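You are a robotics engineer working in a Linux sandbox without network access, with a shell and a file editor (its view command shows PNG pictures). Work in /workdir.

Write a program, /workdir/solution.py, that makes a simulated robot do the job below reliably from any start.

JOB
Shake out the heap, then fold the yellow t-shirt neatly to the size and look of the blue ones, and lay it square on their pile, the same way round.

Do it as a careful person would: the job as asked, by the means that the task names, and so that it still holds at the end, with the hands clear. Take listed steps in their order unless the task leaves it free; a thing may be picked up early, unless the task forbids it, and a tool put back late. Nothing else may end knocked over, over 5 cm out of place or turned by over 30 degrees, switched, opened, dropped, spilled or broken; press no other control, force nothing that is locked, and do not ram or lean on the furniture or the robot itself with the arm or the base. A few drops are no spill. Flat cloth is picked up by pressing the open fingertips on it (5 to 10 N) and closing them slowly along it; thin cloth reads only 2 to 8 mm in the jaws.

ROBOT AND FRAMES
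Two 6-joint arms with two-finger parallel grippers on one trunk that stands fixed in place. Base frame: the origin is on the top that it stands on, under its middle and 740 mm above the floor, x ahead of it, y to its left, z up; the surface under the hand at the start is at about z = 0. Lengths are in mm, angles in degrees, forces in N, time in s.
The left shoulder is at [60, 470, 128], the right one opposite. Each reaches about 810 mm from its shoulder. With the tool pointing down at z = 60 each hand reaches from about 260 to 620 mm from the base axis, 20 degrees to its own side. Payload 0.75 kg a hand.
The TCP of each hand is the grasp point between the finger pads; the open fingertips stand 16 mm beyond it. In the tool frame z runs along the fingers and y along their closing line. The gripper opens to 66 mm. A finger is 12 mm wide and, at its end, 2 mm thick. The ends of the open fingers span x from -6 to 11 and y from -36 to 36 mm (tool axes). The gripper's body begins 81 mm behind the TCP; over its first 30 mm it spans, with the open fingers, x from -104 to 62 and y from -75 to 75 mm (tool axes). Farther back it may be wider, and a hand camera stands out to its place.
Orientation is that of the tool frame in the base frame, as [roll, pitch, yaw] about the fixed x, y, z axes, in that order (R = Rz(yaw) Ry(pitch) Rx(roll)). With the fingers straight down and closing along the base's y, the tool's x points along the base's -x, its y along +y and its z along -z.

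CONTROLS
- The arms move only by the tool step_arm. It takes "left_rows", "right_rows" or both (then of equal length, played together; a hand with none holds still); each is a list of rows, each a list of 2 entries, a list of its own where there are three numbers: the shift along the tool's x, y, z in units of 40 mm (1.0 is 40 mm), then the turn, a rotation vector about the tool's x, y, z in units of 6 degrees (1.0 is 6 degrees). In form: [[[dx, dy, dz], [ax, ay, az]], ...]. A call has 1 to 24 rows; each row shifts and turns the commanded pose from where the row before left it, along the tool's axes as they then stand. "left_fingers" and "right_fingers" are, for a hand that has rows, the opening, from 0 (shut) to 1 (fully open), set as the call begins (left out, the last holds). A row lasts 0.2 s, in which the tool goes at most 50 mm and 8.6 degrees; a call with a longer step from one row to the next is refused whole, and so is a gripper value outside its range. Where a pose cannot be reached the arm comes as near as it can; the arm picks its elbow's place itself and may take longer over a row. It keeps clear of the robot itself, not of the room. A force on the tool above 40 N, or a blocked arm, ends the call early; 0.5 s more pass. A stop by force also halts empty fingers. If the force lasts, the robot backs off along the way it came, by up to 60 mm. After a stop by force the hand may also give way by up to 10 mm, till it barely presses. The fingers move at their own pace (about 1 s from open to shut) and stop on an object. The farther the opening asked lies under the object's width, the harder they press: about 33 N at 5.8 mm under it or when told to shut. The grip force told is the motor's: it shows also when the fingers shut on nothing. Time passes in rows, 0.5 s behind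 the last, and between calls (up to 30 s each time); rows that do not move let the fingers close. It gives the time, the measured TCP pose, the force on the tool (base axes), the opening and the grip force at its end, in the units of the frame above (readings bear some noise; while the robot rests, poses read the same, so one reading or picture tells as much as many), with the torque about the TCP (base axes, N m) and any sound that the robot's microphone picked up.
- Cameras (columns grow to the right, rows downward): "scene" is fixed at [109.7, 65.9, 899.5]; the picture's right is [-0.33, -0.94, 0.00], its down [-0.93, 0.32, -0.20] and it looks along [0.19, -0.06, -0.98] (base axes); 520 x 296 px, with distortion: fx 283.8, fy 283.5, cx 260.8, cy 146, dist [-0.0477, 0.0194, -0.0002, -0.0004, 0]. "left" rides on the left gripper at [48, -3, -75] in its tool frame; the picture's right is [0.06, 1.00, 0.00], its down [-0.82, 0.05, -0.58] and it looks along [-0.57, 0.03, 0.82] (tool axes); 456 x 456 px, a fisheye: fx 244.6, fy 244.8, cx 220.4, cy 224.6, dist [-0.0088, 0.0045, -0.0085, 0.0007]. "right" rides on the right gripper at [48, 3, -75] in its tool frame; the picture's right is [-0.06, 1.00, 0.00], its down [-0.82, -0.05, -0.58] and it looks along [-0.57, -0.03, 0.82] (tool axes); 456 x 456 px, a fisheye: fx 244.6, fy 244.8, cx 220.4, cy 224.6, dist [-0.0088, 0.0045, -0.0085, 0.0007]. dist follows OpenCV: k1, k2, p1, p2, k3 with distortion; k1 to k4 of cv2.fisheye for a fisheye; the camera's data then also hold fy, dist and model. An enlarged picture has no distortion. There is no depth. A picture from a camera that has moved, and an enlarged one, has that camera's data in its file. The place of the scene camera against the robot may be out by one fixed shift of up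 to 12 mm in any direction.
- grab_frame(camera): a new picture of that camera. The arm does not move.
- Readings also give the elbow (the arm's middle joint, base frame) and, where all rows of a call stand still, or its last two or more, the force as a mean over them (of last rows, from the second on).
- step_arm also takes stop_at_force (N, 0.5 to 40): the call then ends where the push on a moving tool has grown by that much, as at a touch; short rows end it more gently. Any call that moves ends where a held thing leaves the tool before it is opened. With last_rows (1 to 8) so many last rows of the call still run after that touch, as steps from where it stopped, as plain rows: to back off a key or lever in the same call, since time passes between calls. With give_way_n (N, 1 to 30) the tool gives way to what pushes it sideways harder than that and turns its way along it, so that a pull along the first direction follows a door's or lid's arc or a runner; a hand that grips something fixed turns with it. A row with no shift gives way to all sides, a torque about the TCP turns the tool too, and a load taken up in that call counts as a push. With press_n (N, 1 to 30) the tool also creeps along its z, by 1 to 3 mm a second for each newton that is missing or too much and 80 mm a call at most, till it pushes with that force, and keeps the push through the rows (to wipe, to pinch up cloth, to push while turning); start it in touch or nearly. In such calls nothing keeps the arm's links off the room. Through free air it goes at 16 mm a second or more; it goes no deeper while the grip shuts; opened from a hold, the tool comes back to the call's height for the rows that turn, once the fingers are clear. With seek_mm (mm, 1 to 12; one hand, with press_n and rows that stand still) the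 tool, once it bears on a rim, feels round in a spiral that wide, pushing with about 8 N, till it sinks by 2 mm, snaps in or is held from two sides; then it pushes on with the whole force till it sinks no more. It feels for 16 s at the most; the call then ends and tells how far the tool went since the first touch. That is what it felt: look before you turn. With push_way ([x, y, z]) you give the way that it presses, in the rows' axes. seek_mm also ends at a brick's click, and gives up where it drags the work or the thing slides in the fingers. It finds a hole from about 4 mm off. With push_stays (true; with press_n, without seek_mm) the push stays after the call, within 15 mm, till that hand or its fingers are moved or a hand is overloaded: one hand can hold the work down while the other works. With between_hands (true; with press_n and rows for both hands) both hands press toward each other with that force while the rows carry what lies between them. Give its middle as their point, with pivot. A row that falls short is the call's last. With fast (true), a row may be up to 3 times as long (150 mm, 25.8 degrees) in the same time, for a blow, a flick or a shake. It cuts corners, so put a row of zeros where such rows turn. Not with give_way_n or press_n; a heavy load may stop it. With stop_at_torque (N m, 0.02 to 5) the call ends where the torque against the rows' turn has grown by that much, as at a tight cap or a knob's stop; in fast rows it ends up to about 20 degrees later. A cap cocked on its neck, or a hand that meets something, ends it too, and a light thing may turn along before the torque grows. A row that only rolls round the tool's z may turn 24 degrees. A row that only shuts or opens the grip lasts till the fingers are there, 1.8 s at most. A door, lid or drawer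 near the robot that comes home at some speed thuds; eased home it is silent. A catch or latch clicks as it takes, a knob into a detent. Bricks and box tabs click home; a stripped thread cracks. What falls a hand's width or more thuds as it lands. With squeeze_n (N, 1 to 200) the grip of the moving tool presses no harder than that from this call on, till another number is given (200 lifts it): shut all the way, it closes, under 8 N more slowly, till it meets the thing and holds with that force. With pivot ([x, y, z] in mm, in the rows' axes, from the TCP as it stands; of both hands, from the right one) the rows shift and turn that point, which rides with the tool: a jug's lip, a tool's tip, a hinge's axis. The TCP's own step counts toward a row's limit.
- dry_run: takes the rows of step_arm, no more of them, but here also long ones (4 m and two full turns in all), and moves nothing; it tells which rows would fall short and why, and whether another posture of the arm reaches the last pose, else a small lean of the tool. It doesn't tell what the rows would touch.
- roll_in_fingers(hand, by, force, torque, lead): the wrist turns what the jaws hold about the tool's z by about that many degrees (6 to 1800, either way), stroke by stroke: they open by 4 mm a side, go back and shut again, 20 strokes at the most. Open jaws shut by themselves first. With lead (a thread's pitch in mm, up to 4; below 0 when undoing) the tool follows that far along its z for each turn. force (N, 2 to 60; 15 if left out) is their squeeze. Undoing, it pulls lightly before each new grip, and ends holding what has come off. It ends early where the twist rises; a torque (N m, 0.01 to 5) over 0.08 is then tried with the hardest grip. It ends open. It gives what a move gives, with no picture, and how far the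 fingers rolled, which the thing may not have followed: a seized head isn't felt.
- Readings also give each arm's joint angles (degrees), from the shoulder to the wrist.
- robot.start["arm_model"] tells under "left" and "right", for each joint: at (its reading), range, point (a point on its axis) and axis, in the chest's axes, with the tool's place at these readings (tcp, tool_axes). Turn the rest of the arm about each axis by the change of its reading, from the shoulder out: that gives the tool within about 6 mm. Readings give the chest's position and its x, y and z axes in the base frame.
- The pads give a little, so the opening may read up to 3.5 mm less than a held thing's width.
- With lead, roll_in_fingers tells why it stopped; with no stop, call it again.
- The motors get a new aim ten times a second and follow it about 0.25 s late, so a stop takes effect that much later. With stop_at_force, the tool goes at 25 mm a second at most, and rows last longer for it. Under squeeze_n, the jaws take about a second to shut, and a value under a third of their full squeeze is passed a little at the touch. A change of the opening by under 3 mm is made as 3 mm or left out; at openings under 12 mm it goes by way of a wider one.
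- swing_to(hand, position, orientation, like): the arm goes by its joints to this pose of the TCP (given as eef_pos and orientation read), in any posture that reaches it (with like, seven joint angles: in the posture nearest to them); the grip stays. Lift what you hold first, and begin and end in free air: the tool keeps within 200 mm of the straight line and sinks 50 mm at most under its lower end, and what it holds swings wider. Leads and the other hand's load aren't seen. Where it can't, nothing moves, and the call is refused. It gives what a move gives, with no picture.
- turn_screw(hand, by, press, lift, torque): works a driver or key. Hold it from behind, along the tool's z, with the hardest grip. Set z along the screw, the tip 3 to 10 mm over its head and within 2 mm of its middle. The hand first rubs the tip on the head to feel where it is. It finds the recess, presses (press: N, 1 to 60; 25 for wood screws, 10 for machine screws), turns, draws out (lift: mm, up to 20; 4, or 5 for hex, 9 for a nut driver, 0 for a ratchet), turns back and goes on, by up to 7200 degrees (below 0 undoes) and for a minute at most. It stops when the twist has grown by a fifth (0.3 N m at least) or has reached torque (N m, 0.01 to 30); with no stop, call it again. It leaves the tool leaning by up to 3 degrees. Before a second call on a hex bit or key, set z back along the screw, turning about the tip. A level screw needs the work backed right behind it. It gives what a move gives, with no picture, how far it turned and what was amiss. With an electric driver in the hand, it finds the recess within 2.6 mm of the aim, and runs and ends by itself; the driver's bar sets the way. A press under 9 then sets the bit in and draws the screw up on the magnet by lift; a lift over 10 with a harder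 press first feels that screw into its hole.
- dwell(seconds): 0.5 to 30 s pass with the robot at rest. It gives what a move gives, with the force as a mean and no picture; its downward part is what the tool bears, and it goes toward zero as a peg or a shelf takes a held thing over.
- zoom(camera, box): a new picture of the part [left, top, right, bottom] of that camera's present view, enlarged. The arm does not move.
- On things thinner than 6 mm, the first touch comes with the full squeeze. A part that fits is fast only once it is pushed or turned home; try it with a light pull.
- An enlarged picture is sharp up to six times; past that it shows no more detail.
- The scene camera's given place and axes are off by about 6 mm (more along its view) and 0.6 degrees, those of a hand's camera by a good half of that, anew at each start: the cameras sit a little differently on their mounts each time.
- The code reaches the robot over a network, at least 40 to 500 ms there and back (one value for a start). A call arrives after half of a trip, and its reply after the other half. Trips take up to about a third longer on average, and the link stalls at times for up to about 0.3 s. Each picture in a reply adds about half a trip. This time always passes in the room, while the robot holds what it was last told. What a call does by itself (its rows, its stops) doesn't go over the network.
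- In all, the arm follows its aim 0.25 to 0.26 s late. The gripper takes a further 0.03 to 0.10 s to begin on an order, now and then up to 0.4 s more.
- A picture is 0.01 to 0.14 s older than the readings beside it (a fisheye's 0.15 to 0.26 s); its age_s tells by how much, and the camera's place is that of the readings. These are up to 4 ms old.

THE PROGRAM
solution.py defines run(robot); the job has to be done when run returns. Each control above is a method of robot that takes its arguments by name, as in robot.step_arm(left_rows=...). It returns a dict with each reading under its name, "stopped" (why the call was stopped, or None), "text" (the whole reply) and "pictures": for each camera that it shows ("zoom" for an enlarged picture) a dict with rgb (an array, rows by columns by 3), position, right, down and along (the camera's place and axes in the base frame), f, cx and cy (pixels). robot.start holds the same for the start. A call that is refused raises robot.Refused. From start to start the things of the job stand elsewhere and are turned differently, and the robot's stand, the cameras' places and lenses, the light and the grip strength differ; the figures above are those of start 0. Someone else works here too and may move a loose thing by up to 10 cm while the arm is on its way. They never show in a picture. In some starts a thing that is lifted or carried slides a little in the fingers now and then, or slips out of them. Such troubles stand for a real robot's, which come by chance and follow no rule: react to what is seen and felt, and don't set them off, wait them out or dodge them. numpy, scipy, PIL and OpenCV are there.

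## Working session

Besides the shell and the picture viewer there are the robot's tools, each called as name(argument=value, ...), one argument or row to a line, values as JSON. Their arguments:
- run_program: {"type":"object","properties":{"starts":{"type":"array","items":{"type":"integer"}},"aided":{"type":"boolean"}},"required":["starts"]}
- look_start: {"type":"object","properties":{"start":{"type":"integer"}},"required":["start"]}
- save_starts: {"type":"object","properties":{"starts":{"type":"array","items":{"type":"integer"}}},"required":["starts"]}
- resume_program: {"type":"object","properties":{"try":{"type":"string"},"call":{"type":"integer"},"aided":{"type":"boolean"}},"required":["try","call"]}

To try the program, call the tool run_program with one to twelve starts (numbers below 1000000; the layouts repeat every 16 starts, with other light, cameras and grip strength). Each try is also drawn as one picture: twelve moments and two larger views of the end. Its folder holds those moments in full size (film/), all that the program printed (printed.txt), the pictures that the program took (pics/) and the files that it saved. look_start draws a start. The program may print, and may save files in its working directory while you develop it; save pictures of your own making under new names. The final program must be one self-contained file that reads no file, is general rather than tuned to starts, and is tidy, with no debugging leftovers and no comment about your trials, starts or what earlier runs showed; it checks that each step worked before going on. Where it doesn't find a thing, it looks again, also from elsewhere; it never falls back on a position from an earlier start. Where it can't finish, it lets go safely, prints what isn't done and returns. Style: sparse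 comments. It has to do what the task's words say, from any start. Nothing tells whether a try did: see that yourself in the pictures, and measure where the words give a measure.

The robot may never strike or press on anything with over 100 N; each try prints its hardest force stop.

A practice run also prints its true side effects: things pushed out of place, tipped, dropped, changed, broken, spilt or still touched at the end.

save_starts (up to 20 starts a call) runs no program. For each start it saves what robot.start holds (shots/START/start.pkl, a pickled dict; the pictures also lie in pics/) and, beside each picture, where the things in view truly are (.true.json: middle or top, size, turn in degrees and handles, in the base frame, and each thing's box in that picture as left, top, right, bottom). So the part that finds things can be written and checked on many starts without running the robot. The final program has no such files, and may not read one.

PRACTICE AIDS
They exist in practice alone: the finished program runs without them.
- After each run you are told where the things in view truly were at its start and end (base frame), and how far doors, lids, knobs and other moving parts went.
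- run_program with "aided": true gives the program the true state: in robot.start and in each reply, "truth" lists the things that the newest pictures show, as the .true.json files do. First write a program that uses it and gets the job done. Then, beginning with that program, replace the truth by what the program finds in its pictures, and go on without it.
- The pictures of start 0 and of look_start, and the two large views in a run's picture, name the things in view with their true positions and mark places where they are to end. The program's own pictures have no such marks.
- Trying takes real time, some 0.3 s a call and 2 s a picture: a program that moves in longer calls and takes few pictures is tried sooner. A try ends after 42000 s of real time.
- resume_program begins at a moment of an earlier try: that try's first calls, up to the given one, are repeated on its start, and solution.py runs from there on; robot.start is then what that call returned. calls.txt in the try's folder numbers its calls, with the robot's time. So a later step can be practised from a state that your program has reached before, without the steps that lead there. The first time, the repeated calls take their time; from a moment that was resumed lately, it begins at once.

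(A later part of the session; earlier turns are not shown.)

View /workdir/tmp/m.png

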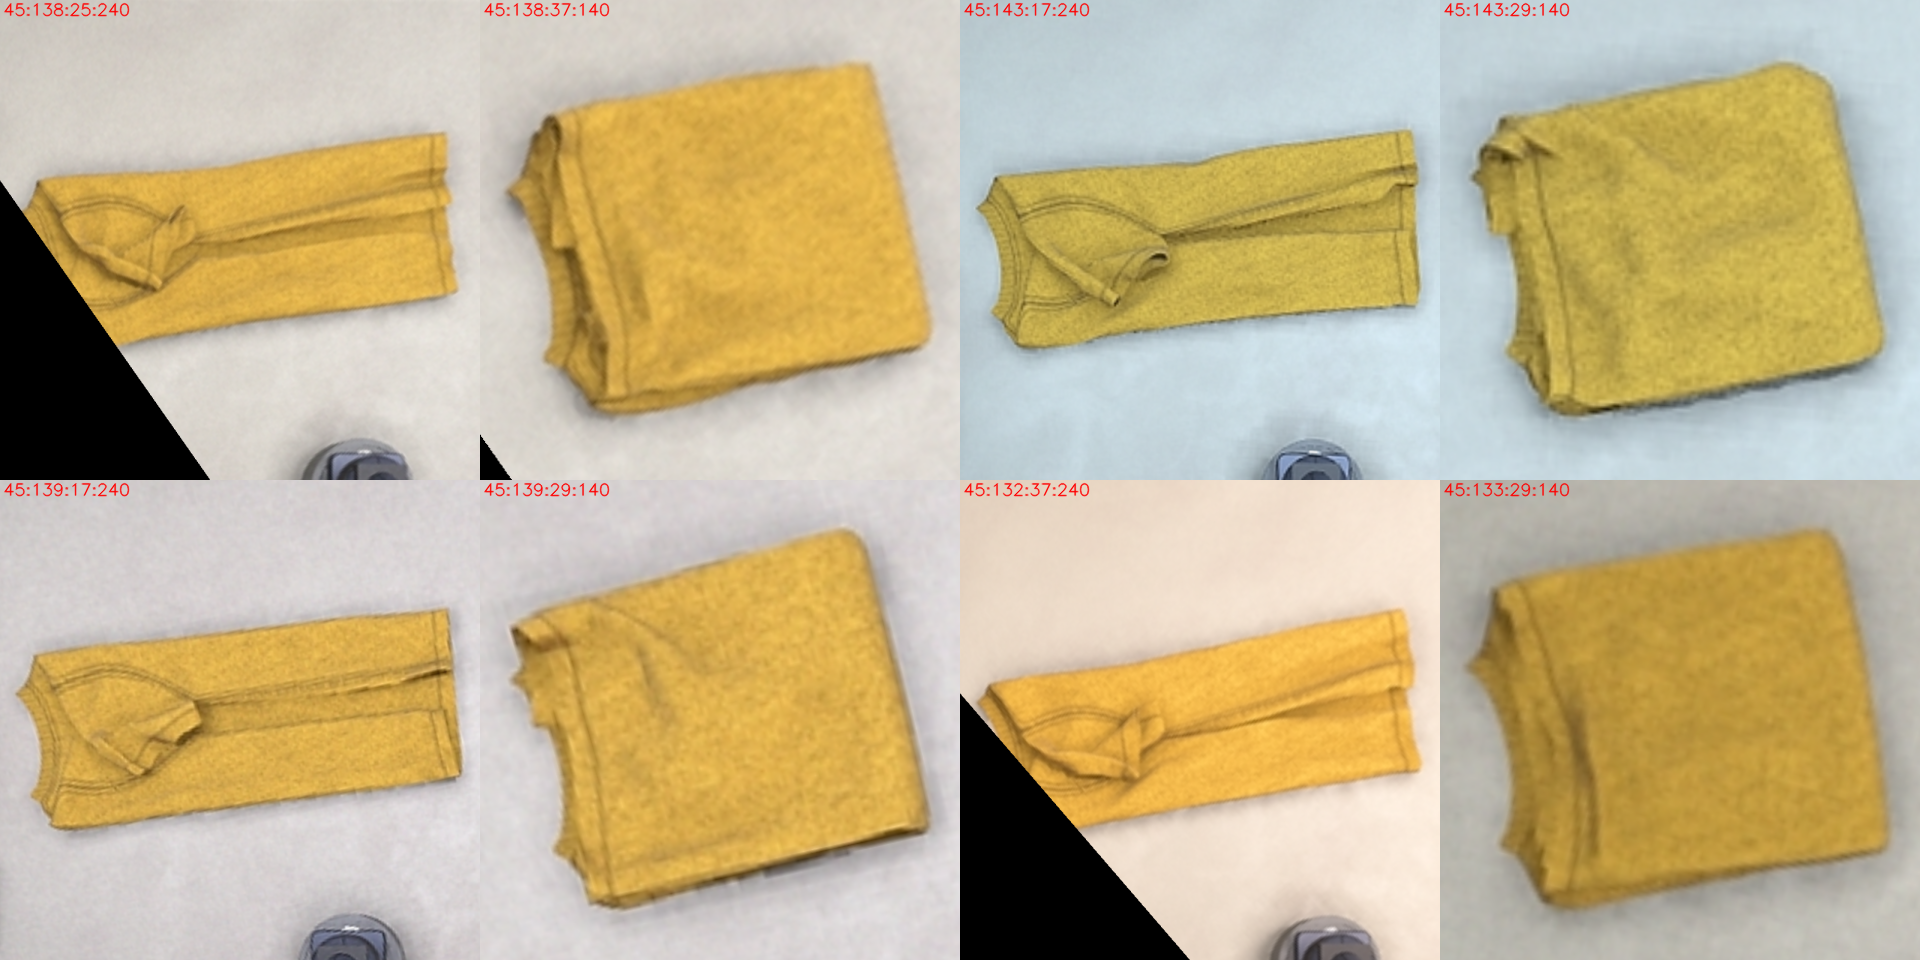

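```bash
cd /workdir && ls && wc -l src/* && cat src/f_fold.py
```

```text
__pycache__
dev
final_v8.py
pics
runs
shots
solution.py
src
src_m2
src_v1
src_v2
src_v3
src_v4
src_v5
src_v6
src_v7
src_v8
start0
tmp
   42 src/a_head.py
  185 src/b_arms.py
  104 src/c_view.py
  121 src/d_shirt.py
   60 src/d_tpile.py
  233 src/e_hands.py
  183 src/e_open.py
  110 src/f_fold.py
  193 src/g_stack.py
   91 src/h_job.py
 1322 total


# ---------------------------------------------------------------- folding

# The strip's width at two depths. It tapers a little, so that the hem stays hidden behind the shoulders.
STRIP_WIDTHS = ((70, 182.0), (400, 168.0))
COLLAR_LINE = 190.0
SPLAY = 27.0


def splay(angle):
    """The leans that keep two hands apart while they hold one edge, side by side across that heading."""
    return {h: along(angle - 90 * sign) * SPLAY for h, sign in SIDES.items()}


class Folder(Opener):
    """Folds the face-down shirt into a packet."""

    def fold_far_side(self):
        """Turn the far sleeve and side onto the back; gives the strip's outline."""
        arms, lie = self.arms, self.open_out()
        out, down = lie.across * lie.far, lie.down
        line = []
        for (depth, width), share in zip(STRIP_WIDTHS, (0.4, 1.0)):
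            middle = lie.place((0, depth))
            lack = np.clip(width / 2 - distance(middle, self.edge_along(middle, -out)), -20, 20)
            line.append(middle + out * (width / 2 + share * lack))
        normal = along(heading(line[1] - line[0]) + 90)

        cuff, sleeve = 0.79 * down - 0.61 * out, 0.61 * down + 0.79 * out
        tip = self.inside(lie.place(SLEEVE_TIP * (lie.far, 1)), 0)
        cuff_edge = self.edge_along(tip - 22 * sleeve + 20 * cuff, -cuff)
        side_edge = self.edge_along(lie.place((lie.far * 100, 416)), out)
        leans = -8 * out - np.outer(np.arange(55), down)
        lean = leans[arms.first_reaching("right", side_edge, leans)]
        grips = {"left": ridge("left", cuff_edge + 16 * cuff, heading(sleeve)),
                 "right": scoop("right", side_edge, heading(-out), lean)}
        self.pinch(grips)

        ways = {}
        for hand, inward, slack in (("left", cuff, 27), ("right", -out, 20)):
            start, held = arms.tip(hand)[:2], grips[hand].place + 18 * inward
            across = 2 * (held - line[0]) @ normal - slack
            ways[hand] = [(*start + (held - normal * across - start) * k, 20 + 0.41 * across * z)
                          for k, z in ((0.1, 0.5), (0.35, 1), (0.62, 1), (0.87, 0.52), (1, 0))]
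        arms.move(ways, {"left": arms.yaw["left"] - 104, "right": arms.yaw["right"]}, pace=36,
                  leans={"left": (0, 0), "right": 8 * out})
        self.release({"left": -25 * (0.79 * down + 0.61 * out), "right": -28 * out}, 0.35)
        arms.park()
        body = lie.parts()[0]
        return clip_polygon(body, (body - line[0]) @ normal)

    def pinch_end(self, band, height, least):
        """Take the band near both corners of its end; gives half the span between the hands."""
        down, depth, angle = band.way, band.length() - 40, heading(-band.way)
        half, grips = max(band.width(depth) / 2 - 30, 50), {}
        for hand, sign in SIDES.items():
            edge = self.edge_along(band.middle(depth) + along(angle + 90) * sign * half, down)
            if self.pile.gap(edge) < 34:
                raise Setback("the folded shirt lies too near the pile")
            # Near the end of its reach a hand takes the edge aslant.
            ways = angle - sign * np.arange(65)
            leans = np.array([splay(way)[hand] + 12 * along(way) for way in ways])
            best = self.arms.first_reaching(hand, edge, leans)
            grips[hand] = scoop(hand, edge, ways[best], leans[best], 0.7, least)
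        log("end", {h: (g.place.round(), round(g.yaw), g.lean.round()) for h, g in grips.items()}, round(angle))
        self.pinch(grips, 0.7, height=height)
        return half

    def move_edge(self, half, stations, **options):
        """Carry the edge between the hands through stations: its middle's place and the heading across it."""
        ways = {h: [(*(x, y) + along(angle + 90) * sign * half, z) for x, y, z, angle in stations]
                for h, sign in SIDES.items()}
        last = stations[-1][3]
        self.arms.move(ways, dict.fromkeys(HANDS, last - 90), leans=splay(last), **options)
        self.check_hold(HANDS)

    def fold_hem(self, outline):
        """Draw the strip by its hem until both hands reach the collar, and turn the hem up to it."""
        self.look()
        strip = Band(self.complete([outline]), np.array([0.0, -1.0]))
        log("strip", round(strip.length()), [round(strip.width(t)) for t in (70, 220, 400)], round(strip.bulge(), 1), view=self.scene); self.robot.tell()
        if strip.length() < 415 or strip.bulge() > 14 or any(abs(strip.width(d) - w) > 19 for d, w in STRIP_WIDTHS):
            raise Setback("the sides are not folded neatly")

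        half = self.pinch_end(strip, 3, 2.6) + 3
        start, down = np.mean([self.arms.tip(h)[:2] for h in HANDS], axis=0), strip.way
        top = start + down * (max(strip.middle(16)[1] - COLLAR_LINE, 20) - 62) + (12, 0)
        self.move_edge(half, [(*start + (top - start) * k, z, heading(-down))
                              for k, z in ((0.2, 60), (0.5, 120), (1, 175))], pace=30)

        points = self.look()
        collar = np.min(points @ down)
        chest, out = points[np.abs(points @ down - collar - 70) < 20], along(heading(down) + 90)
        drift = np.percentile(chest @ out, 99) - strip.sides(70)[1] @ out
        target = down * (collar + 47) + out * (strip.middle(70) @ out + np.clip(drift, -20, 20))
        down = unit(top - target)
        log("dragged", target.round(), round(drift), round(heading(down)), view=self.scene, marks=[target]); self.robot.tell(); snap(self, HANDS, "drag")
        self.move_edge(half, [(*top + (target - top) * k, z, heading(-down))
                              for k, z in ((0.3, 170), (0.55, 145), (0.8, 93), (0.95, 48), (1, 22))], pace=30)
        snap(self, HANDS, "hem")
        self.release(dict.fromkeys(HANDS, -30 * down), 0.4)
        self.arms.park()

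    def packet(self):
        packet = Band(self.look(), np.array([0.0, -1.0]))
        log("half", round(packet.length()), [round(packet.width(t)) for t in (70, packet.length() - 40)], round(packet.bulge(), 1), round(heading(packet.way)), view=self.scene); self.robot.tell()
        if abs(packet.length() - 224) > 20 or not 150 < packet.width(packet.length() - 40) < 200:
            raise Setback("the hem is not folded up neatly")
        return packet
```

```bash
cd /workdir && cat src/g_stack.py src/h_job.py
```

```text
# ---------------------------------------------------------------- stacking

STRETCH = 6.0
# The hands' way from where the packet hangs to where it lies, as (back, up) in shares of its length.
LAYING_ARC = ((1.04, 0.91), (0.91, 0.8), (0.65, 0.71), (0.3, 0.49), (0.07, 0.2), (0, 0.03))
COLLAR_END = np.array([-90.0, 0.0])
SHIRT_PARALLAX = np.array([-1.0, 3.0])


def base_distance(pile):
    return np.linalg.norm(pile.place(PILE_OUTLINE) - SHOULDER["right"][:2], axis=1).min()


def crowding(pile):
    """How far the pile is from leaving room for the open shirt."""
    outline = pile.place(PILE_OUTLINE)
    excess = (outline[:, 1].max() + 190, 2 * (outline[:, 0].max() - 480), 2 * (118 - base_distance(pile)))
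    return np.linalg.norm(np.maximum(excess, 0)) / 32


def reach_fault(pile, corners):
    """How far the pile is from where both hands reach over it, clear of the mast and of the packet's corners."""
    far, near = pile.place((90, 52)), pile.place((-122, 52))
    excess = (distance(far, SHOULDER["left"]) - 678, distance(near, SHOULDER["left"]) - 672,
              138 - (near + 98 * pile.side)[0], 1.3 * (PILE_WIDTH / 2 + 54 - pile.locate(corners)[:, 1].min()),
              pile.middle[0] - 335, 2 * (abs(pile.angle - 3) - 17))
    return np.linalg.norm(np.maximum(excess, 0)) / 24


def place_fault(pile, home):
    """How far the pile is from its own place; straying toward the right arm's base counts more."""
    nearer = min(base_distance(home) + 6, 160) - base_distance(pile)
    return np.linalg.norm([*pile.middle - home.middle, 1.7 * wrap(pile.angle - home.angle), 1.5 * max(nearer, 0)]) / 26


def push_track(pile, way, length, turn):
    """The fingertips' places in a push along an arc, from its run-up on."""
    touch = np.radians(turn) / length * 86 ** 2 * along(way - 90) - PUSH_REACH[way] * along(way)
    return [pile.place(touch - RUN_UP * along(way))] + [pile.pushed(way, length * k, turn * k).place(touch)
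                                                        for k in np.linspace(0, 1, 7)]


def awkwardness(pile, way, bend, cloth):
    """How near the cloth and the arm's base a push comes; infinite where it cannot begin."""
    track = np.array(push_track(pile, way, 120, 120 * bend))
    start, spans = track[0], np.linalg.norm(track - SHOULDER["right"][:2], axis=1)
    if not (215 if way == 0 else 165) < spans[0] < 660 or np.linalg.norm(start) < 130:
        return np.inf
    fingers = start + np.outer((33, -33), along(pile.angle + way + 90))
    return np.any(np.linalg.norm(cloth[:, None] - fingers, axis=-1) < 18) + max(195 - spans.min(), 0) / 60


def best_push(pile, fault, cloth):
    """The way, length and turn of the push that leaves the least fault, alone or with a like push back."""
    costs = {}
    for way in PUSH_REACH:
        back = (way + 180) % 360
        for bend in np.linspace(-0.3, 0.3, 21):
            first, second = (awkwardness(pile, w, bend, cloth) for w in (way, back))
            for length in range(12, 330, 6):
                there, effort = pile.pushed(way, length, length * bend), length * (1 + abs(bend)) / 500
                returned = fault(there.pushed(back, length, length * bend)) + second + effort + 0.35
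                costs[way, length, length * bend] = min(fault(there), returned) + first + effort
    if min(costs.values()) == np.inf:
        raise Setback("the pile is out of reach")
    return min(costs, key=costs.get)


class Stacker(Folder):
    """Slides the pile to where both hands reach it, lays the packet on it and slides it back."""

    home = cover = None

    def find_pile(self):
        def fit(view):
            angles = self.pile.angle + np.r_[-45, 0, 45] if self.pile else range(0, 360, 45)
            self.scene, pile = view, fit_pile(view, angles, self.cover)
            log("pile", pile.middle.round(), round(pile.angle), round(pile.fit, 3), round(pile.share_seen, 2), self.robot.blues(), view=view, marks=[pile.place(PILE_OUTLINE)])
            return pile

        pile = fit(self.scene_view(PILE_AREA, 34.0))
        for place, least in (((360, -380), 0.8), ((380, -250), 0.7)):
            if pile.fit < least or pile.share_seen < 0.5:
                pile = fit(self.wide_view("right", place, PILE_AREA, 34.0))
        if pile.fit < 0.62:
            raise Setback("the pile of blue shirts is not in sight")
        self.pile = pile
        return pile

    def pile_view(self, height):
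        """One camera's top view of the whole pile: the scene camera's if it shows all of it, else the right hand's."""
        pile, area = self.pile, around(self.pile.middle, 220)
        if project(self.whole, [(*place, PACKET_TOP) for place in pile.place(1.2 * PILE_OUTLINE)])[2].all():
            return self.scene_view(area, height)
        return self.view_from_above("right", pile.place((0, 38)), pile.angle + 90, area, height)

    def push_pile(self, pile, way, length, turn):
        """Slide the pile along an arc with the right hand's open fingertips against its lowest shirt."""
        arms = self.arms
        start, *track = push_track(pile, way, length, turn)
        first, last = along(pile.angle + way), along(pile.angle + way + turn)
        yaw = free_yaw("right", track[3], heading(-first - last)) - turn / 2
        log("push", way, length, round(turn))
        arms.move({"right": [(*start, 140), (*start, 100)]}, {"right": yaw}, 1.0, leans={"right": first * 28})
        self.check_pile(pile)
        arms.move({"right": [(*start, 8)]}, pace=16, rest=1)
        arms.move({"right": [(*place, 6) for place in (track[0] - 20 * first, *track[1:])]}, {"right": yaw + turn},
                  leans={"right": last * 28}, pace=17)
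        arms.move({"right": [(*track[-1] - 18 * last, 10), (*track[-1] - 34 * last, 140)]})
        arms.park()

    def check_pile(self, pile):
        view = self.scene_view(PILE_AREA, 34.0)
        if has_moved(ndimage.binary_dilation(pile.silhouette(view), iterations=7), view.blue()):
            raise Miss("the pile has been moved")

    def shift_pile(self, fault):
        """Push the pile until its fault is small; gives its pose."""
        for pushes in range(6):
            pile = self.find_pile()
            if fault(pile) < 1 + 0.12 * pushes:
                return pile
            push = best_push(pile, fault, self.scene.places[self.scene.yellow()])
            self.home = self.home or pile
            try:
                self.push_pile(pile, *push)
            except Setback as trouble:
                print("Pushing again:", trouble); log("SETBACK", trouble)
                if not isinstance(trouble, Miss):
                    self.arms.berth = min(self.arms.berth + 7, 230)
                elif self.home is pile:
                    self.home = None
                self.let_go()
        raise Setback("the pile cannot be slid into place")

    def return_pile(self):
        if self.home:
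            self.shift_pile(lambda pile: place_fault(pile, self.home))

    def stack(self):
        """Turn the packet face up onto the pile; gives the pile as its own view showed it before."""
        packet = self.packet()
        corners = packet.sides(packet.length() - 20) + 20 * packet.way
        pile = self.shift_pile(lambda p: reach_fault(p, corners))
        view = self.pile_view(34.0)
        bare = fit_pile(view, [pile.angle])
        log("bare", bare.middle.round(), round(bare.angle), round(bare.fit, 3), view=view, marks=[bare.place(PILE_OUTLINE)])
        self.carry(self.packet(), pile)
        return bare if bare.fit > 0.62 else pile

    def carry(self, packet, pile):
        """Lift the packet by its fold, set its collar on the pile and lay it forward, anew where it lands askew."""
        arms, down, length = self.arms, packet.way, packet.length()
        half = self.pinch_end(packet, 8, 4.0) + STRETCH
        hang, end, aim = length - 22, length / 2 - 18, pile
        high = PILE_HEIGHT + hang + 26
        held = np.mean([arms.tip(h)[:2] for h in HANDS], axis=0)
        lift = [(*held - down * k, z, heading(-down)) for k, z in ((5, 60), (25, 0.7 * hang), (55, high))]

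        def station(back, z):
            return (*aim.place((end - hang * back, 0)), z, aim.angle)

        for allowed in (11, 14, np.inf):
            self.move_edge(half, lift, pace=36)
            self.move_edge(half, np.linspace(lift[-1], station(1.06, high), 6)[1:], pace=36, rest=3)
            self.check_pile(pile); self.robot.tell()
            self.move_edge(half, [station(back, PILE_HEIGHT + 8 + hang * up) for back, up in LAYING_ARC], pace=26)
            landed = self.find_landed(pile)
            if np.abs(pile.locate(landed.place(COLLAR_END)) - COLLAR_END).max() < allowed:
                break
            lift = [station(back, high - hang * below) for back, below in ((0.2, 0.65), (0.6, 0.2), (1.06, 0))]
            aim = Pile(*pile.place(landed.locate(aim.middle)), aim.angle + pile.angle - landed.angle)
        snap(self, HANDS, "end")
        self.release(dict.fromkeys(HANDS, 26 * pile.ahead), 0.45)
        arms.move({h: [arms.tip(h, True) + (-40, 90 * sign, 60)] for h, sign in SIDES.items()})
        arms.park()

    def find_landed(self, pile):
        """Where the held shirt lies, judged by its collar half, which the hands do not hide."""
        view = self.scene_view(around(pile.middle, 220), PACKET_TOP)
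        known = view.seen & (pile.locate(view.places)[..., 0] < 15)
        cloth = view.yellow() & known

        def score(change):
            outline = Pile(*pile.place(change[:2]), pile.angle + change[2]).place(PILE_OUTLINE + SHIRT_PARALLAX)
            return overlap(paint([outline], known.shape, view.origin, CELL) & known, cloth)

        fit, change = climb(score, (0, 0, 0), (8, 8, 4), 150)
        log("held", round(fit, 3), change.round(), view=view, marks=[pile.place(PILE_OUTLINE)]); self.robot.tell()
        change = np.clip(change, (-25, -25, -8), (25, 25, 8))
        return Pile(*pile.place(change[:2]), pile.angle + change[2])


# ---------------------------------------------------------------- the job

ROUNDS = 10
ROUND_TIME = 250.0
# The bounds of a shirt that lies square on the pile, as the scene camera sees them.
NEAT_BOUNDS = np.array([(-114, -94), (117, 100)])


def flaws(points, printed, pile):
    """How the shirt on the pile departs from a neat one, each as a share of what is allowed."""
    shirt, local = Band(points, pile.ahead), pile.locate(points)
    low, high = local.min(0), local.max(0)
    errors = np.array([low, high]) - NEAT_BOUNDS
    offsets = np.arange(-50, 51, 2) + (low[1] + high[1]) / 2
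    back = np.array([[local[np.abs(local[:, 1] - offset - side) < 4, 0].min(initial=0) for offset in offsets]
                     for side in (-50, -16, 16, 50)])
    neckline = back[1] + back[2] - back[0] - back[3]
    return {"its edges are off the pile's": np.abs(errors).max() / 21,
            "its size is off": np.abs(errors[1] - errors[0]).max() / 22,
            "it is not square": (1 - len(points) * CELL ** 2 / np.prod(high - low)) / 0.22,
            "it lies askew": abs(wrap(heading(shirt.way) - pile.angle)) / 7,
            "something sticks out": shirt.bulge() / 11,
            "its collar is off the middle": abs(offsets[neckline.argmax()] - offsets.mean()) / 19,
            "its front does not show": distance(printed.mean(0), pile.place((12, 0))) / 28 if len(printed) > 40 else 9}


class Job(Stacker):
    def inspect(self, pile):
        """The worst flaw of the shirt on the pile, or None where it lies neatly."""
        view = self.pile_view(PACKET_TOP)
        points = view.places[view.yellow()]
        if len(points) * CELL ** 2 < 15000:
            raise Setback("it has not landed on the pile")
        self.cover = cv2.convexHull(pile.locate(points).astype("f4"))[:, 0]
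        found = flaws(points, view.places[view.red() & view.yellow()], pile)
        log("laid", np.round(list(found.values()), 2), self.robot.blues(), view=view, marks=[pile.place(PILE_OUTLINE)]); self.robot.tell()
        return max(found, key=found.get) if max(found.values()) > 0.9 + self.arms.clock() / 5000 else None

    def room_fault(self, pile):
        return np.hypot(crowding(pile), place_fault(pile, self.home) / 5 if self.home else 0)

    def clear_pile(self):
        """Draw the shirt away where it lies on the pile or in the way of pushing it."""
        self.cover = None
        for _ in range(3):
            points = self.look(PACKET_TOP)[::7]
            gaps = np.array([self.pile.gap(point) for point in points])
            if gaps.min() > (90 if self.room_fault(self.pile) > 1 else -20):
                return
            if gaps.min() < -50:
                self.trail(self.inside(self.pile.place((-110, 110)), 24), PILE_HEIGHT, 20)
            else:
                self.look()
                self.trail(self.protrusion())
            self.let_go()

    def attempt(self):
        if self.pile:
            self.clear_pile()
        self.shift_pile(self.room_fault)
        outline = self.persist(self.fold_far_side)
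        self.persist(lambda: self.fold_hem(outline))
        return self.inspect(self.persist(self.stack))

    def do(self):
        """Gives what is left undone, or None."""
        for _ in range(ROUNDS):
            try:
                self.arms.park()
                flaw = self.attempt()
                undone = flaw and f"the shirt lies on the pile, but {flaw}"
            except Setback as trouble:
                undone = f"the shirt is not folded and stacked: {trouble}"
                self.let_go()
            if not undone or self.arms.clock() > TIME_LIMIT - ROUND_TIME:
                break
            print("Starting over, as", undone); log("SETBACK", undone[26:])
        try:
            self.return_pile()
        except Setback as trouble:
            print("Not done: the pile is not back in its place:", trouble)
            self.let_go()
        return undone


def run(robot):
    undone = Job(robot).do()
    if undone:
        print("Not done:", undone)
```

```bash
cd /workdir && cat src/a_head.py src/b_arms.py src/c_view.py
```

```text
"""Shake out a heaped yellow t-shirt, fold it like the blue ones and lay it on their pile.

Lengths are in mm and angles in degrees, in the base frame. Places of a hand are those of its fingertips.
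"""
import cv2
import numpy as np
from scipy import ndimage, optimize, stats
from scipy.spatial.transform import Rotation

HANDS = ("left", "right")
SIDES = {"left": 1, "right": -1}
TIME_LIMIT = 2000.0


class Setback(Exception):
    """A step did not work; the hands let go and the robot looks again."""


class Miss(Setback):
    """A grip did not come about, and the shirt lies undisturbed."""


def unit(v):
    v = np.asarray(v, float)
    return v / (np.linalg.norm(v) + 1e-9)


def heading(v):
    return np.degrees(np.arctan2(v[1], v[0]))


def along(angle):
    return np.array([np.cos(np.radians(angle)), np.sin(np.radians(angle))])


def wrap(angle, period=360.0):
    return (angle + period / 2) % period - period / 2


def distance(a, b):
    return float(np.linalg.norm(np.asarray(a)[:2] - np.asarray(b)[:2]))


# ---------------------------------------------------------------- arms

SHOULDER = {"left": np.array([60.0, 470.0, 128.0]), "right": np.array([60.0, -470.0, 128.0])}
UPPER_ARM, FOREARM, WRIST_TO_TIP, TCP_TO_TIP = 306.0, 300.0, 216.0, 16.0
LONGEST_SPAN = 588.0
ROW_TURN, ROLL_RANGE = 8.2, 167.0
UPRIGHT = dict.fromkeys(HANDS, (0.0, 0.0))
PARK = {"left": (270.0, 500.0, 170.0), "right": (270.0, -500.0, 210.0)}


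def bearing(hand, tips):
    d = np.asarray(tips, float)[..., :2] - SHOULDER[hand][:2]
    return np.degrees(np.arctan2(d[..., 1], d[..., 0]))


def free_yaw(hand, place, angle):
    """The angle as a yaw within the wrist's range at that place."""
    return float(bearing(hand, place) + wrap(angle - bearing(hand, place)))


def tool_axis(leans):
    """The fingers' direction for a lean: a level vector that points where the tips point, its length in degrees."""
    angle = np.linalg.norm(leans, axis=-1, keepdims=True) + 1e-9
    return np.concatenate([leans / angle * np.sin(np.radians(angle)), -np.cos(np.radians(angle))], axis=-1)


def posture(hand, tips, axis):
    """Shoulder-to-wrist length, the upper arm's rise and the forearm's direction for these fingertips."""
    wrist = tips - SHOULDER[hand] - WRIST_TO_TIP * axis
    out, span = np.linalg.norm(wrist[..., :2], axis=-1), np.linalg.norm(wrist, axis=-1)
    cosine = (UPPER_ARM ** 2 + span ** 2 - FOREARM ** 2) / (2 * UPPER_ARM * span)
    rise = np.arctan2(wrist[..., 2], out) + np.arccos(np.clip(cosine, -1, 1))
    elbow = UPPER_ARM * np.concatenate([wrist[..., :2] * (np.cos(rise) / out)[..., None], np.sin(rise)[..., None]], -1)
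    return span, np.degrees(rise), (wrist - elbow) / FOREARM


def reaching_leans(hand, tips, wanted=(0.0, 0.0)):
    """The wanted leans, with as much outward lean added as each place needs; NaN where none reaches it."""
    tips = np.atleast_2d(tips)
    leans = np.reshape(wanted, (-1, 1, 2)) + np.arange(131.0)[:, None] * along(bearing(hand, tips)).T[:, None]
    axis = tool_axis(leans)
    span, rise, forearm = posture(hand, tips[:, None], axis)
    ok = (span < LONGEST_SPAN) & (rise > 13) & (np.sum(forearm * axis, axis=-1) > -0.45)
    return np.where(ok.any(1)[:, None], leans[np.arange(len(tips)), ok.argmax(1)], np.nan)


def tool_poses(hand, tips, leans, yaws, twists):
    """TCP places and tool rotations for rows of fingertip places, leans, yaws and small extra turns."""
    out, toward, axis = bearing(hand, tips), np.degrees(np.arctan2(leans[:, 1], leans[:, 0])), tool_axis(leans)

    def turned(yaw):
        return Rotation.from_euler("ZYZ", np.c_[toward, 180 - np.linalg.norm(leans, axis=1), toward - yaw], degrees=True)

    hinge, closing = np.cross(posture(hand, tips, axis)[2], axis), turned(out).apply([0, 1, 0])
    roll = np.degrees(np.arctan2(np.sum(np.cross(hinge, closing) * axis, axis=1), np.sum(hinge * closing, axis=1)))
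    middle = out + np.clip(wrap(roll, 180), -60, 60)
    turns = Rotation.from_rotvec(twists) * turned(np.clip(yaws, middle - ROLL_RANGE, middle + ROLL_RANGE))
    return tips - turns.apply([0, 0, TCP_TO_TIP]), turns


class Arms:
    """Moves the fingertips along ways given in the scene camera's frame."""

    def __init__(self, robot):
        self.robot = robot
        self.readings = dict(robot.start)
        self.offset = {h: np.zeros(3) for h in HANDS}
        self.command = {h: self.pose(h) for h in HANDS}
        self.yaw = {h: heading(-self.pose(h)[1].apply([1, 0, 0])) for h in HANDS}
        self.lean = {h: np.zeros(2) for h in HANDS}
        self.berth = 202.0

    def pose(self, hand):
        return (np.array(self.readings[hand + "_eef_pos"], float),
                Rotation.from_euler("xyz", self.readings[hand + "_orientation"], degrees=True))

    def tip(self, hand, commanded=False):
        tcp, turn = self.command[hand] if commanded else self.pose(hand)
        return tcp + turn.apply([0, 0, TCP_TO_TIP]) - self.offset[hand]

    def lag(self, hand):
        """How far the soft joints leave the fingertips behind their command."""
        return self.tip(hand, True) - self.tip(hand)

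    def scene_error(self):
        """What has to be added to a place in the scene camera's frame to get the true one."""
        return np.mean(list(self.offset.values()), axis=0)[:2]

    def first_reaching(self, hand, place, leans):
        """The index of the first lean with which the hand reaches a place on the table."""
        needed = reaching_leans(hand, [self.offset[hand] + (*place, 14)] * len(leans), leans)
        return np.argmax(np.linalg.norm(needed - leans, axis=1) < 0.5)

    def width(self, hand):
        return self.readings[hand + "_grip_width"]

    def clock(self):
        return self.readings["time_s"]

    def play(self, poses, fingers=None, **options):
        count = len(next(iter(poses.values())))
        for first in range(0, count, 24):
            call = dict(options)
            for hand, path in poses.items():
                call[hand + "_rows"] = [self._row(hand, *pose) for pose in path[first:first + 24]]
                if fingers is not None:
                    call[hand + "_fingers"] = fingers
            try:
                reply = self.robot.step_arm(**call)
            except self.robot.Refused as refusal:
                reply = {"stopped": f"refused: {refusal}"}
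            self.readings.update(reply)
            trouble = reply["stopped"] or next((k for k in reply if "out of reach" in k), None)
            for hand in poses:
                if trouble or "press_n" in options or np.linalg.norm(self.lag(hand)) > 40:
                    self.command[hand] = self.pose(hand)
            if trouble:
                raise Setback(trouble)

    def _row(self, hand, tcp, turn):
        last_tcp, last_turn = self.command[hand]
        self.command[hand] = (tcp, turn)
        return [(last_turn.inv().apply(tcp - last_tcp) / 40).tolist(),
                ((last_turn.inv() * turn).as_rotvec(degrees=True) / 6).tolist()]

    def stay(self, hands, rows=1, fingers=None, **options):
        self.play({h: [self.command[h]] * rows for h in hands}, fingers, **options)

    def round_base(self, hand, tips, leans):
        """The places, moved outward as far as the fingers and the gripper need to pass the arm's own base."""
        nearest = np.interp(tips[:, 2:], (0, 120, 260), (self.berth, 175, 130))
        for back in (0, 100):
            out = (tips - back * tool_axis(leans) - SHOULDER[hand]) * (1, 1, 0)
            tips = tips + out * np.maximum(nearest / np.linalg.norm(out, axis=1, keepdims=True) - 1, 0)
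        return tips

    def move(self, ways, yaws=None, fingers=None, pace=48.0, rest=0, leans=None, **options):
        """Take each hand through its list of places, in step, turning it to its yaw on the way."""
        ways = {h: np.vstack([self.tip(h, True), way]) + self.offset[h] for h, way in ways.items()}
        legs = np.max([np.linalg.norm(np.diff(way, axis=0), axis=1) for way in ways.values()], axis=0)
        knots = np.r_[0, np.cumsum(legs + 0.01)]
        share = np.linspace(0, 1, int(knots[-1] / 6) + 20)
        tracks, effort = {}, 1e-6
        for hand, way in ways.items():
            tips = np.stack([np.interp(share * knots[-1], knots, column) for column in way.T], axis=1)
            wanted = self.lean[hand] + np.outer(share, (leans or self.lean)[hand] - self.lean[hand])
            tips[1:] = self.round_base(hand, tips, wanted)[1:]
            lean = reaching_leans(hand, tips, wanted)
            beyond = np.isnan(lean[:, 0])
            if beyond[len(beyond) // 4:].any():
                raise Setback(f"the {hand} hand cannot reach {way[-1].round()}")
            lean[beyond] = lean[~beyond][0]
            yaw = self.yaw[hand] + share * ((yaws or self.yaw)[hand] - self.yaw[hand])
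            first = tool_poses(hand, tips[:1], lean[:1], yaw[:1], np.zeros((1, 3)))[1][0]
            twists = np.outer(1 - share, (self.command[hand][1] * first.inv()).as_rotvec())
            tracks[hand] = np.c_[tips, lean, yaw, twists]
            tcps, turns = tool_poses(hand, tips, lean, yaw, twists)
            effort = np.maximum(effort, np.linalg.norm(np.diff(tcps, axis=0), axis=1) / pace)
            effort = np.maximum(effort, np.degrees((turns[:-1].inv() * turns[1:]).magnitude()) / ROW_TURN)
        effort = np.r_[0, np.cumsum(effort)]
        marks = np.r_[np.linspace(0, effort[-1], int(effort[-1]) + 2)[1:], [effort[-1]] * rest]
        poses = {}
        for hand, track in tracks.items():
            rows = np.stack([np.interp(marks, effort, column) for column in track.T], axis=1)
            tcps, turns = tool_poses(hand, rows[:, :3], rows[:, 3:5], rows[:, 5], rows[:, 6:])
            poses[hand] = [(tcps[i], turns[i]) for i in range(len(marks))]
            self.yaw[hand] = rows[-1, 5]
            self.lean[hand] = np.asarray((leans or self.lean)[hand], float)
        self.play(poses, fingers, **options)

    def shake(self, hands, stroke):
        swings = (0.8, 1.0, 0.2, 0.0, 0.8, 1.0, 0.2, 0.0, 0.0)
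        self.play({h: [(self.command[h][0] + k * np.asarray(stroke), self.command[h][1]) for k in swings]
                   for h in hands}, fast=True)

    def park(self, hands=HANDS):
        ways = {}
        for hand in hands:
            x, y, z = self.tip(hand)
            if distance((x, y), PARK[hand]) > 30:
                ways[hand] = [(x, y, max(z, 110)), PARK[hand]]
        if ways:
            self.move(ways, {"left": -30.0, "right": 30.0}, leans=UPRIGHT)


# ---------------------------------------------------------------- pictures

CELL = 2.0
WORK_AREA = (-20, 580, -320, 500)


def around(place, half):
    return place[0] - half, place[0] + half, place[1] - half, place[1] + half


def project(picture, points):
    """Pixels of base-frame points, and whether each lies in the picture."""
    d = np.asarray(points, float) - np.asarray(picture["position"])
    x, y, z = (d @ np.asarray(picture[axis]) for axis in ("right", "down", "along"))
    k = picture.get("dist")
    if picture.get("model") == "fisheye":
        r = np.hypot(x, y) + 1e-9
        angle = np.arctan2(r, z)
        scale = angle * np.polyval([*k[::-1], 1], angle ** 2) / r
        u, v, seen = x * scale, y * scale, angle < 0.98
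    else:
        u, v = x / np.maximum(z, 1), y / np.maximum(z, 1)
        r2 = u * u + v * v
        seen = r2 < 2.5
        if k is not None and len(k):
            scale = 1 + k[0] * r2 + k[1] * r2 ** 2 + k[4] * r2 ** 3
            u, v = (u * scale + 2 * k[2] * u * v + k[3] * (r2 + 2 * u * u),
                    v * scale + k[2] * (r2 + 2 * v * v) + 2 * k[3] * u * v)
    u, v = u * picture["f"] + picture["cx"], v * picture.get("fy", picture["f"]) + picture["cy"]
    rows, columns = picture["rgb"].shape[:2]
    return u, v, seen & (u > 1) & (v > 1) & (u < columns - 2) & (v < rows - 2)


def largest_part(mask):
    labels, count = ndimage.label(mask)
    if not count:
        return mask
    return ndimage.binary_fill_holes(labels == np.bincount(labels[mask]).argmax())


def paint(polygons, shape, origin, cell):
    image = np.zeros(shape, "u1")
    for polygon in polygons:
        cv2.fillPoly(image, [((polygon - origin) / cell * 16)[:, ::-1].round().astype("i4")], 1, shift=4)
    return image > 0


def overlap(a, b):
    return np.count_nonzero(a & b) / max(np.count_nonzero(a | b), 1)


def climb(score, values, steps, rounds):
    """The best score near the given values, and the values that give it."""
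    simplex = np.asarray(values, float) + np.vstack([np.zeros(len(steps)), np.diag(steps)])
    found = optimize.minimize(lambda v: -score(v), simplex[0], method="Nelder-Mead",
                              options={"initial_simplex": simplex, "maxfev": rounds})
    return -found.fun, found.x


class TopView:
    """A picture laid onto a level plane; cell (i, j) lies at origin + CELL * (i, j)."""

    def __init__(self, picture, area=WORK_AREA, height=4.0):
        self.origin = np.array([area[0], area[2]], float)
        self.camera, self.height = np.asarray(picture["position"], float), height
        x, y = np.meshgrid(np.arange(area[0], area[1], CELL), np.arange(area[2], area[3], CELL), indexing="ij")
        self.places = np.stack([x, y], axis=-1)
        self.points = np.dstack([x, y, np.full_like(x, height)])
        u, v, self.seen = project(picture, self.points)
        self.rgb = cv2.remap(picture["rgb"], u.astype("f4"), v.astype("f4"), cv2.INTER_LINEAR)
        self.rgb[~self.seen] = 0

    def colour(self, hues, saturation):
        hue, sat, value = cv2.split(cv2.cvtColor(cv2.GaussianBlur(self.rgb, (3, 3), 0), cv2.COLOR_RGB2HSV))
        return (hue >= hues[0]) & (hue <= hues[1]) & (sat > saturation) & (value > 35) & self.seen

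    def yellow(self):
        return largest_part(self.colour((13, 32), 112) | self.red())

    def red(self):
        return self.colour((0, 8), 110) | self.colour((172, 180), 110)

    def blue(self):
        return largest_part(self.colour((98, 118), 75))

    def shown_at(self, places, height):
        """Where places at another height show in this view."""
        return self.camera[:2] + (places - self.camera[:2]) * (self.camera[2] - self.height) / (self.camera[2] - height)

    def at(self, image, places, outside=0.0):
        cells = (np.asarray(places, float) - self.origin) / CELL
        return ndimage.map_coordinates(image.astype("f4"), np.moveaxis(cells, -1, 0), order=1, cval=outside)


def view_past_fingers(picture, tcp, turn, area, height):
    """The top view from a hand's camera, without what the fingers hide."""
    view = TopView(picture, area, height)
    camera = turn.inv().apply(np.asarray(picture["position"]) - tcp)
    rays = (view.points - tcp) @ turn.as_matrix() - camera
    x, y, _ = np.moveaxis(camera + rays * (TCP_TO_TIP - camera[2]) / np.maximum(rays[..., 2:], 1), -1, 0)
    view.seen &= x > 15 - 0.3 * np.maximum(np.abs(y) - 30, 0)
    return view
```

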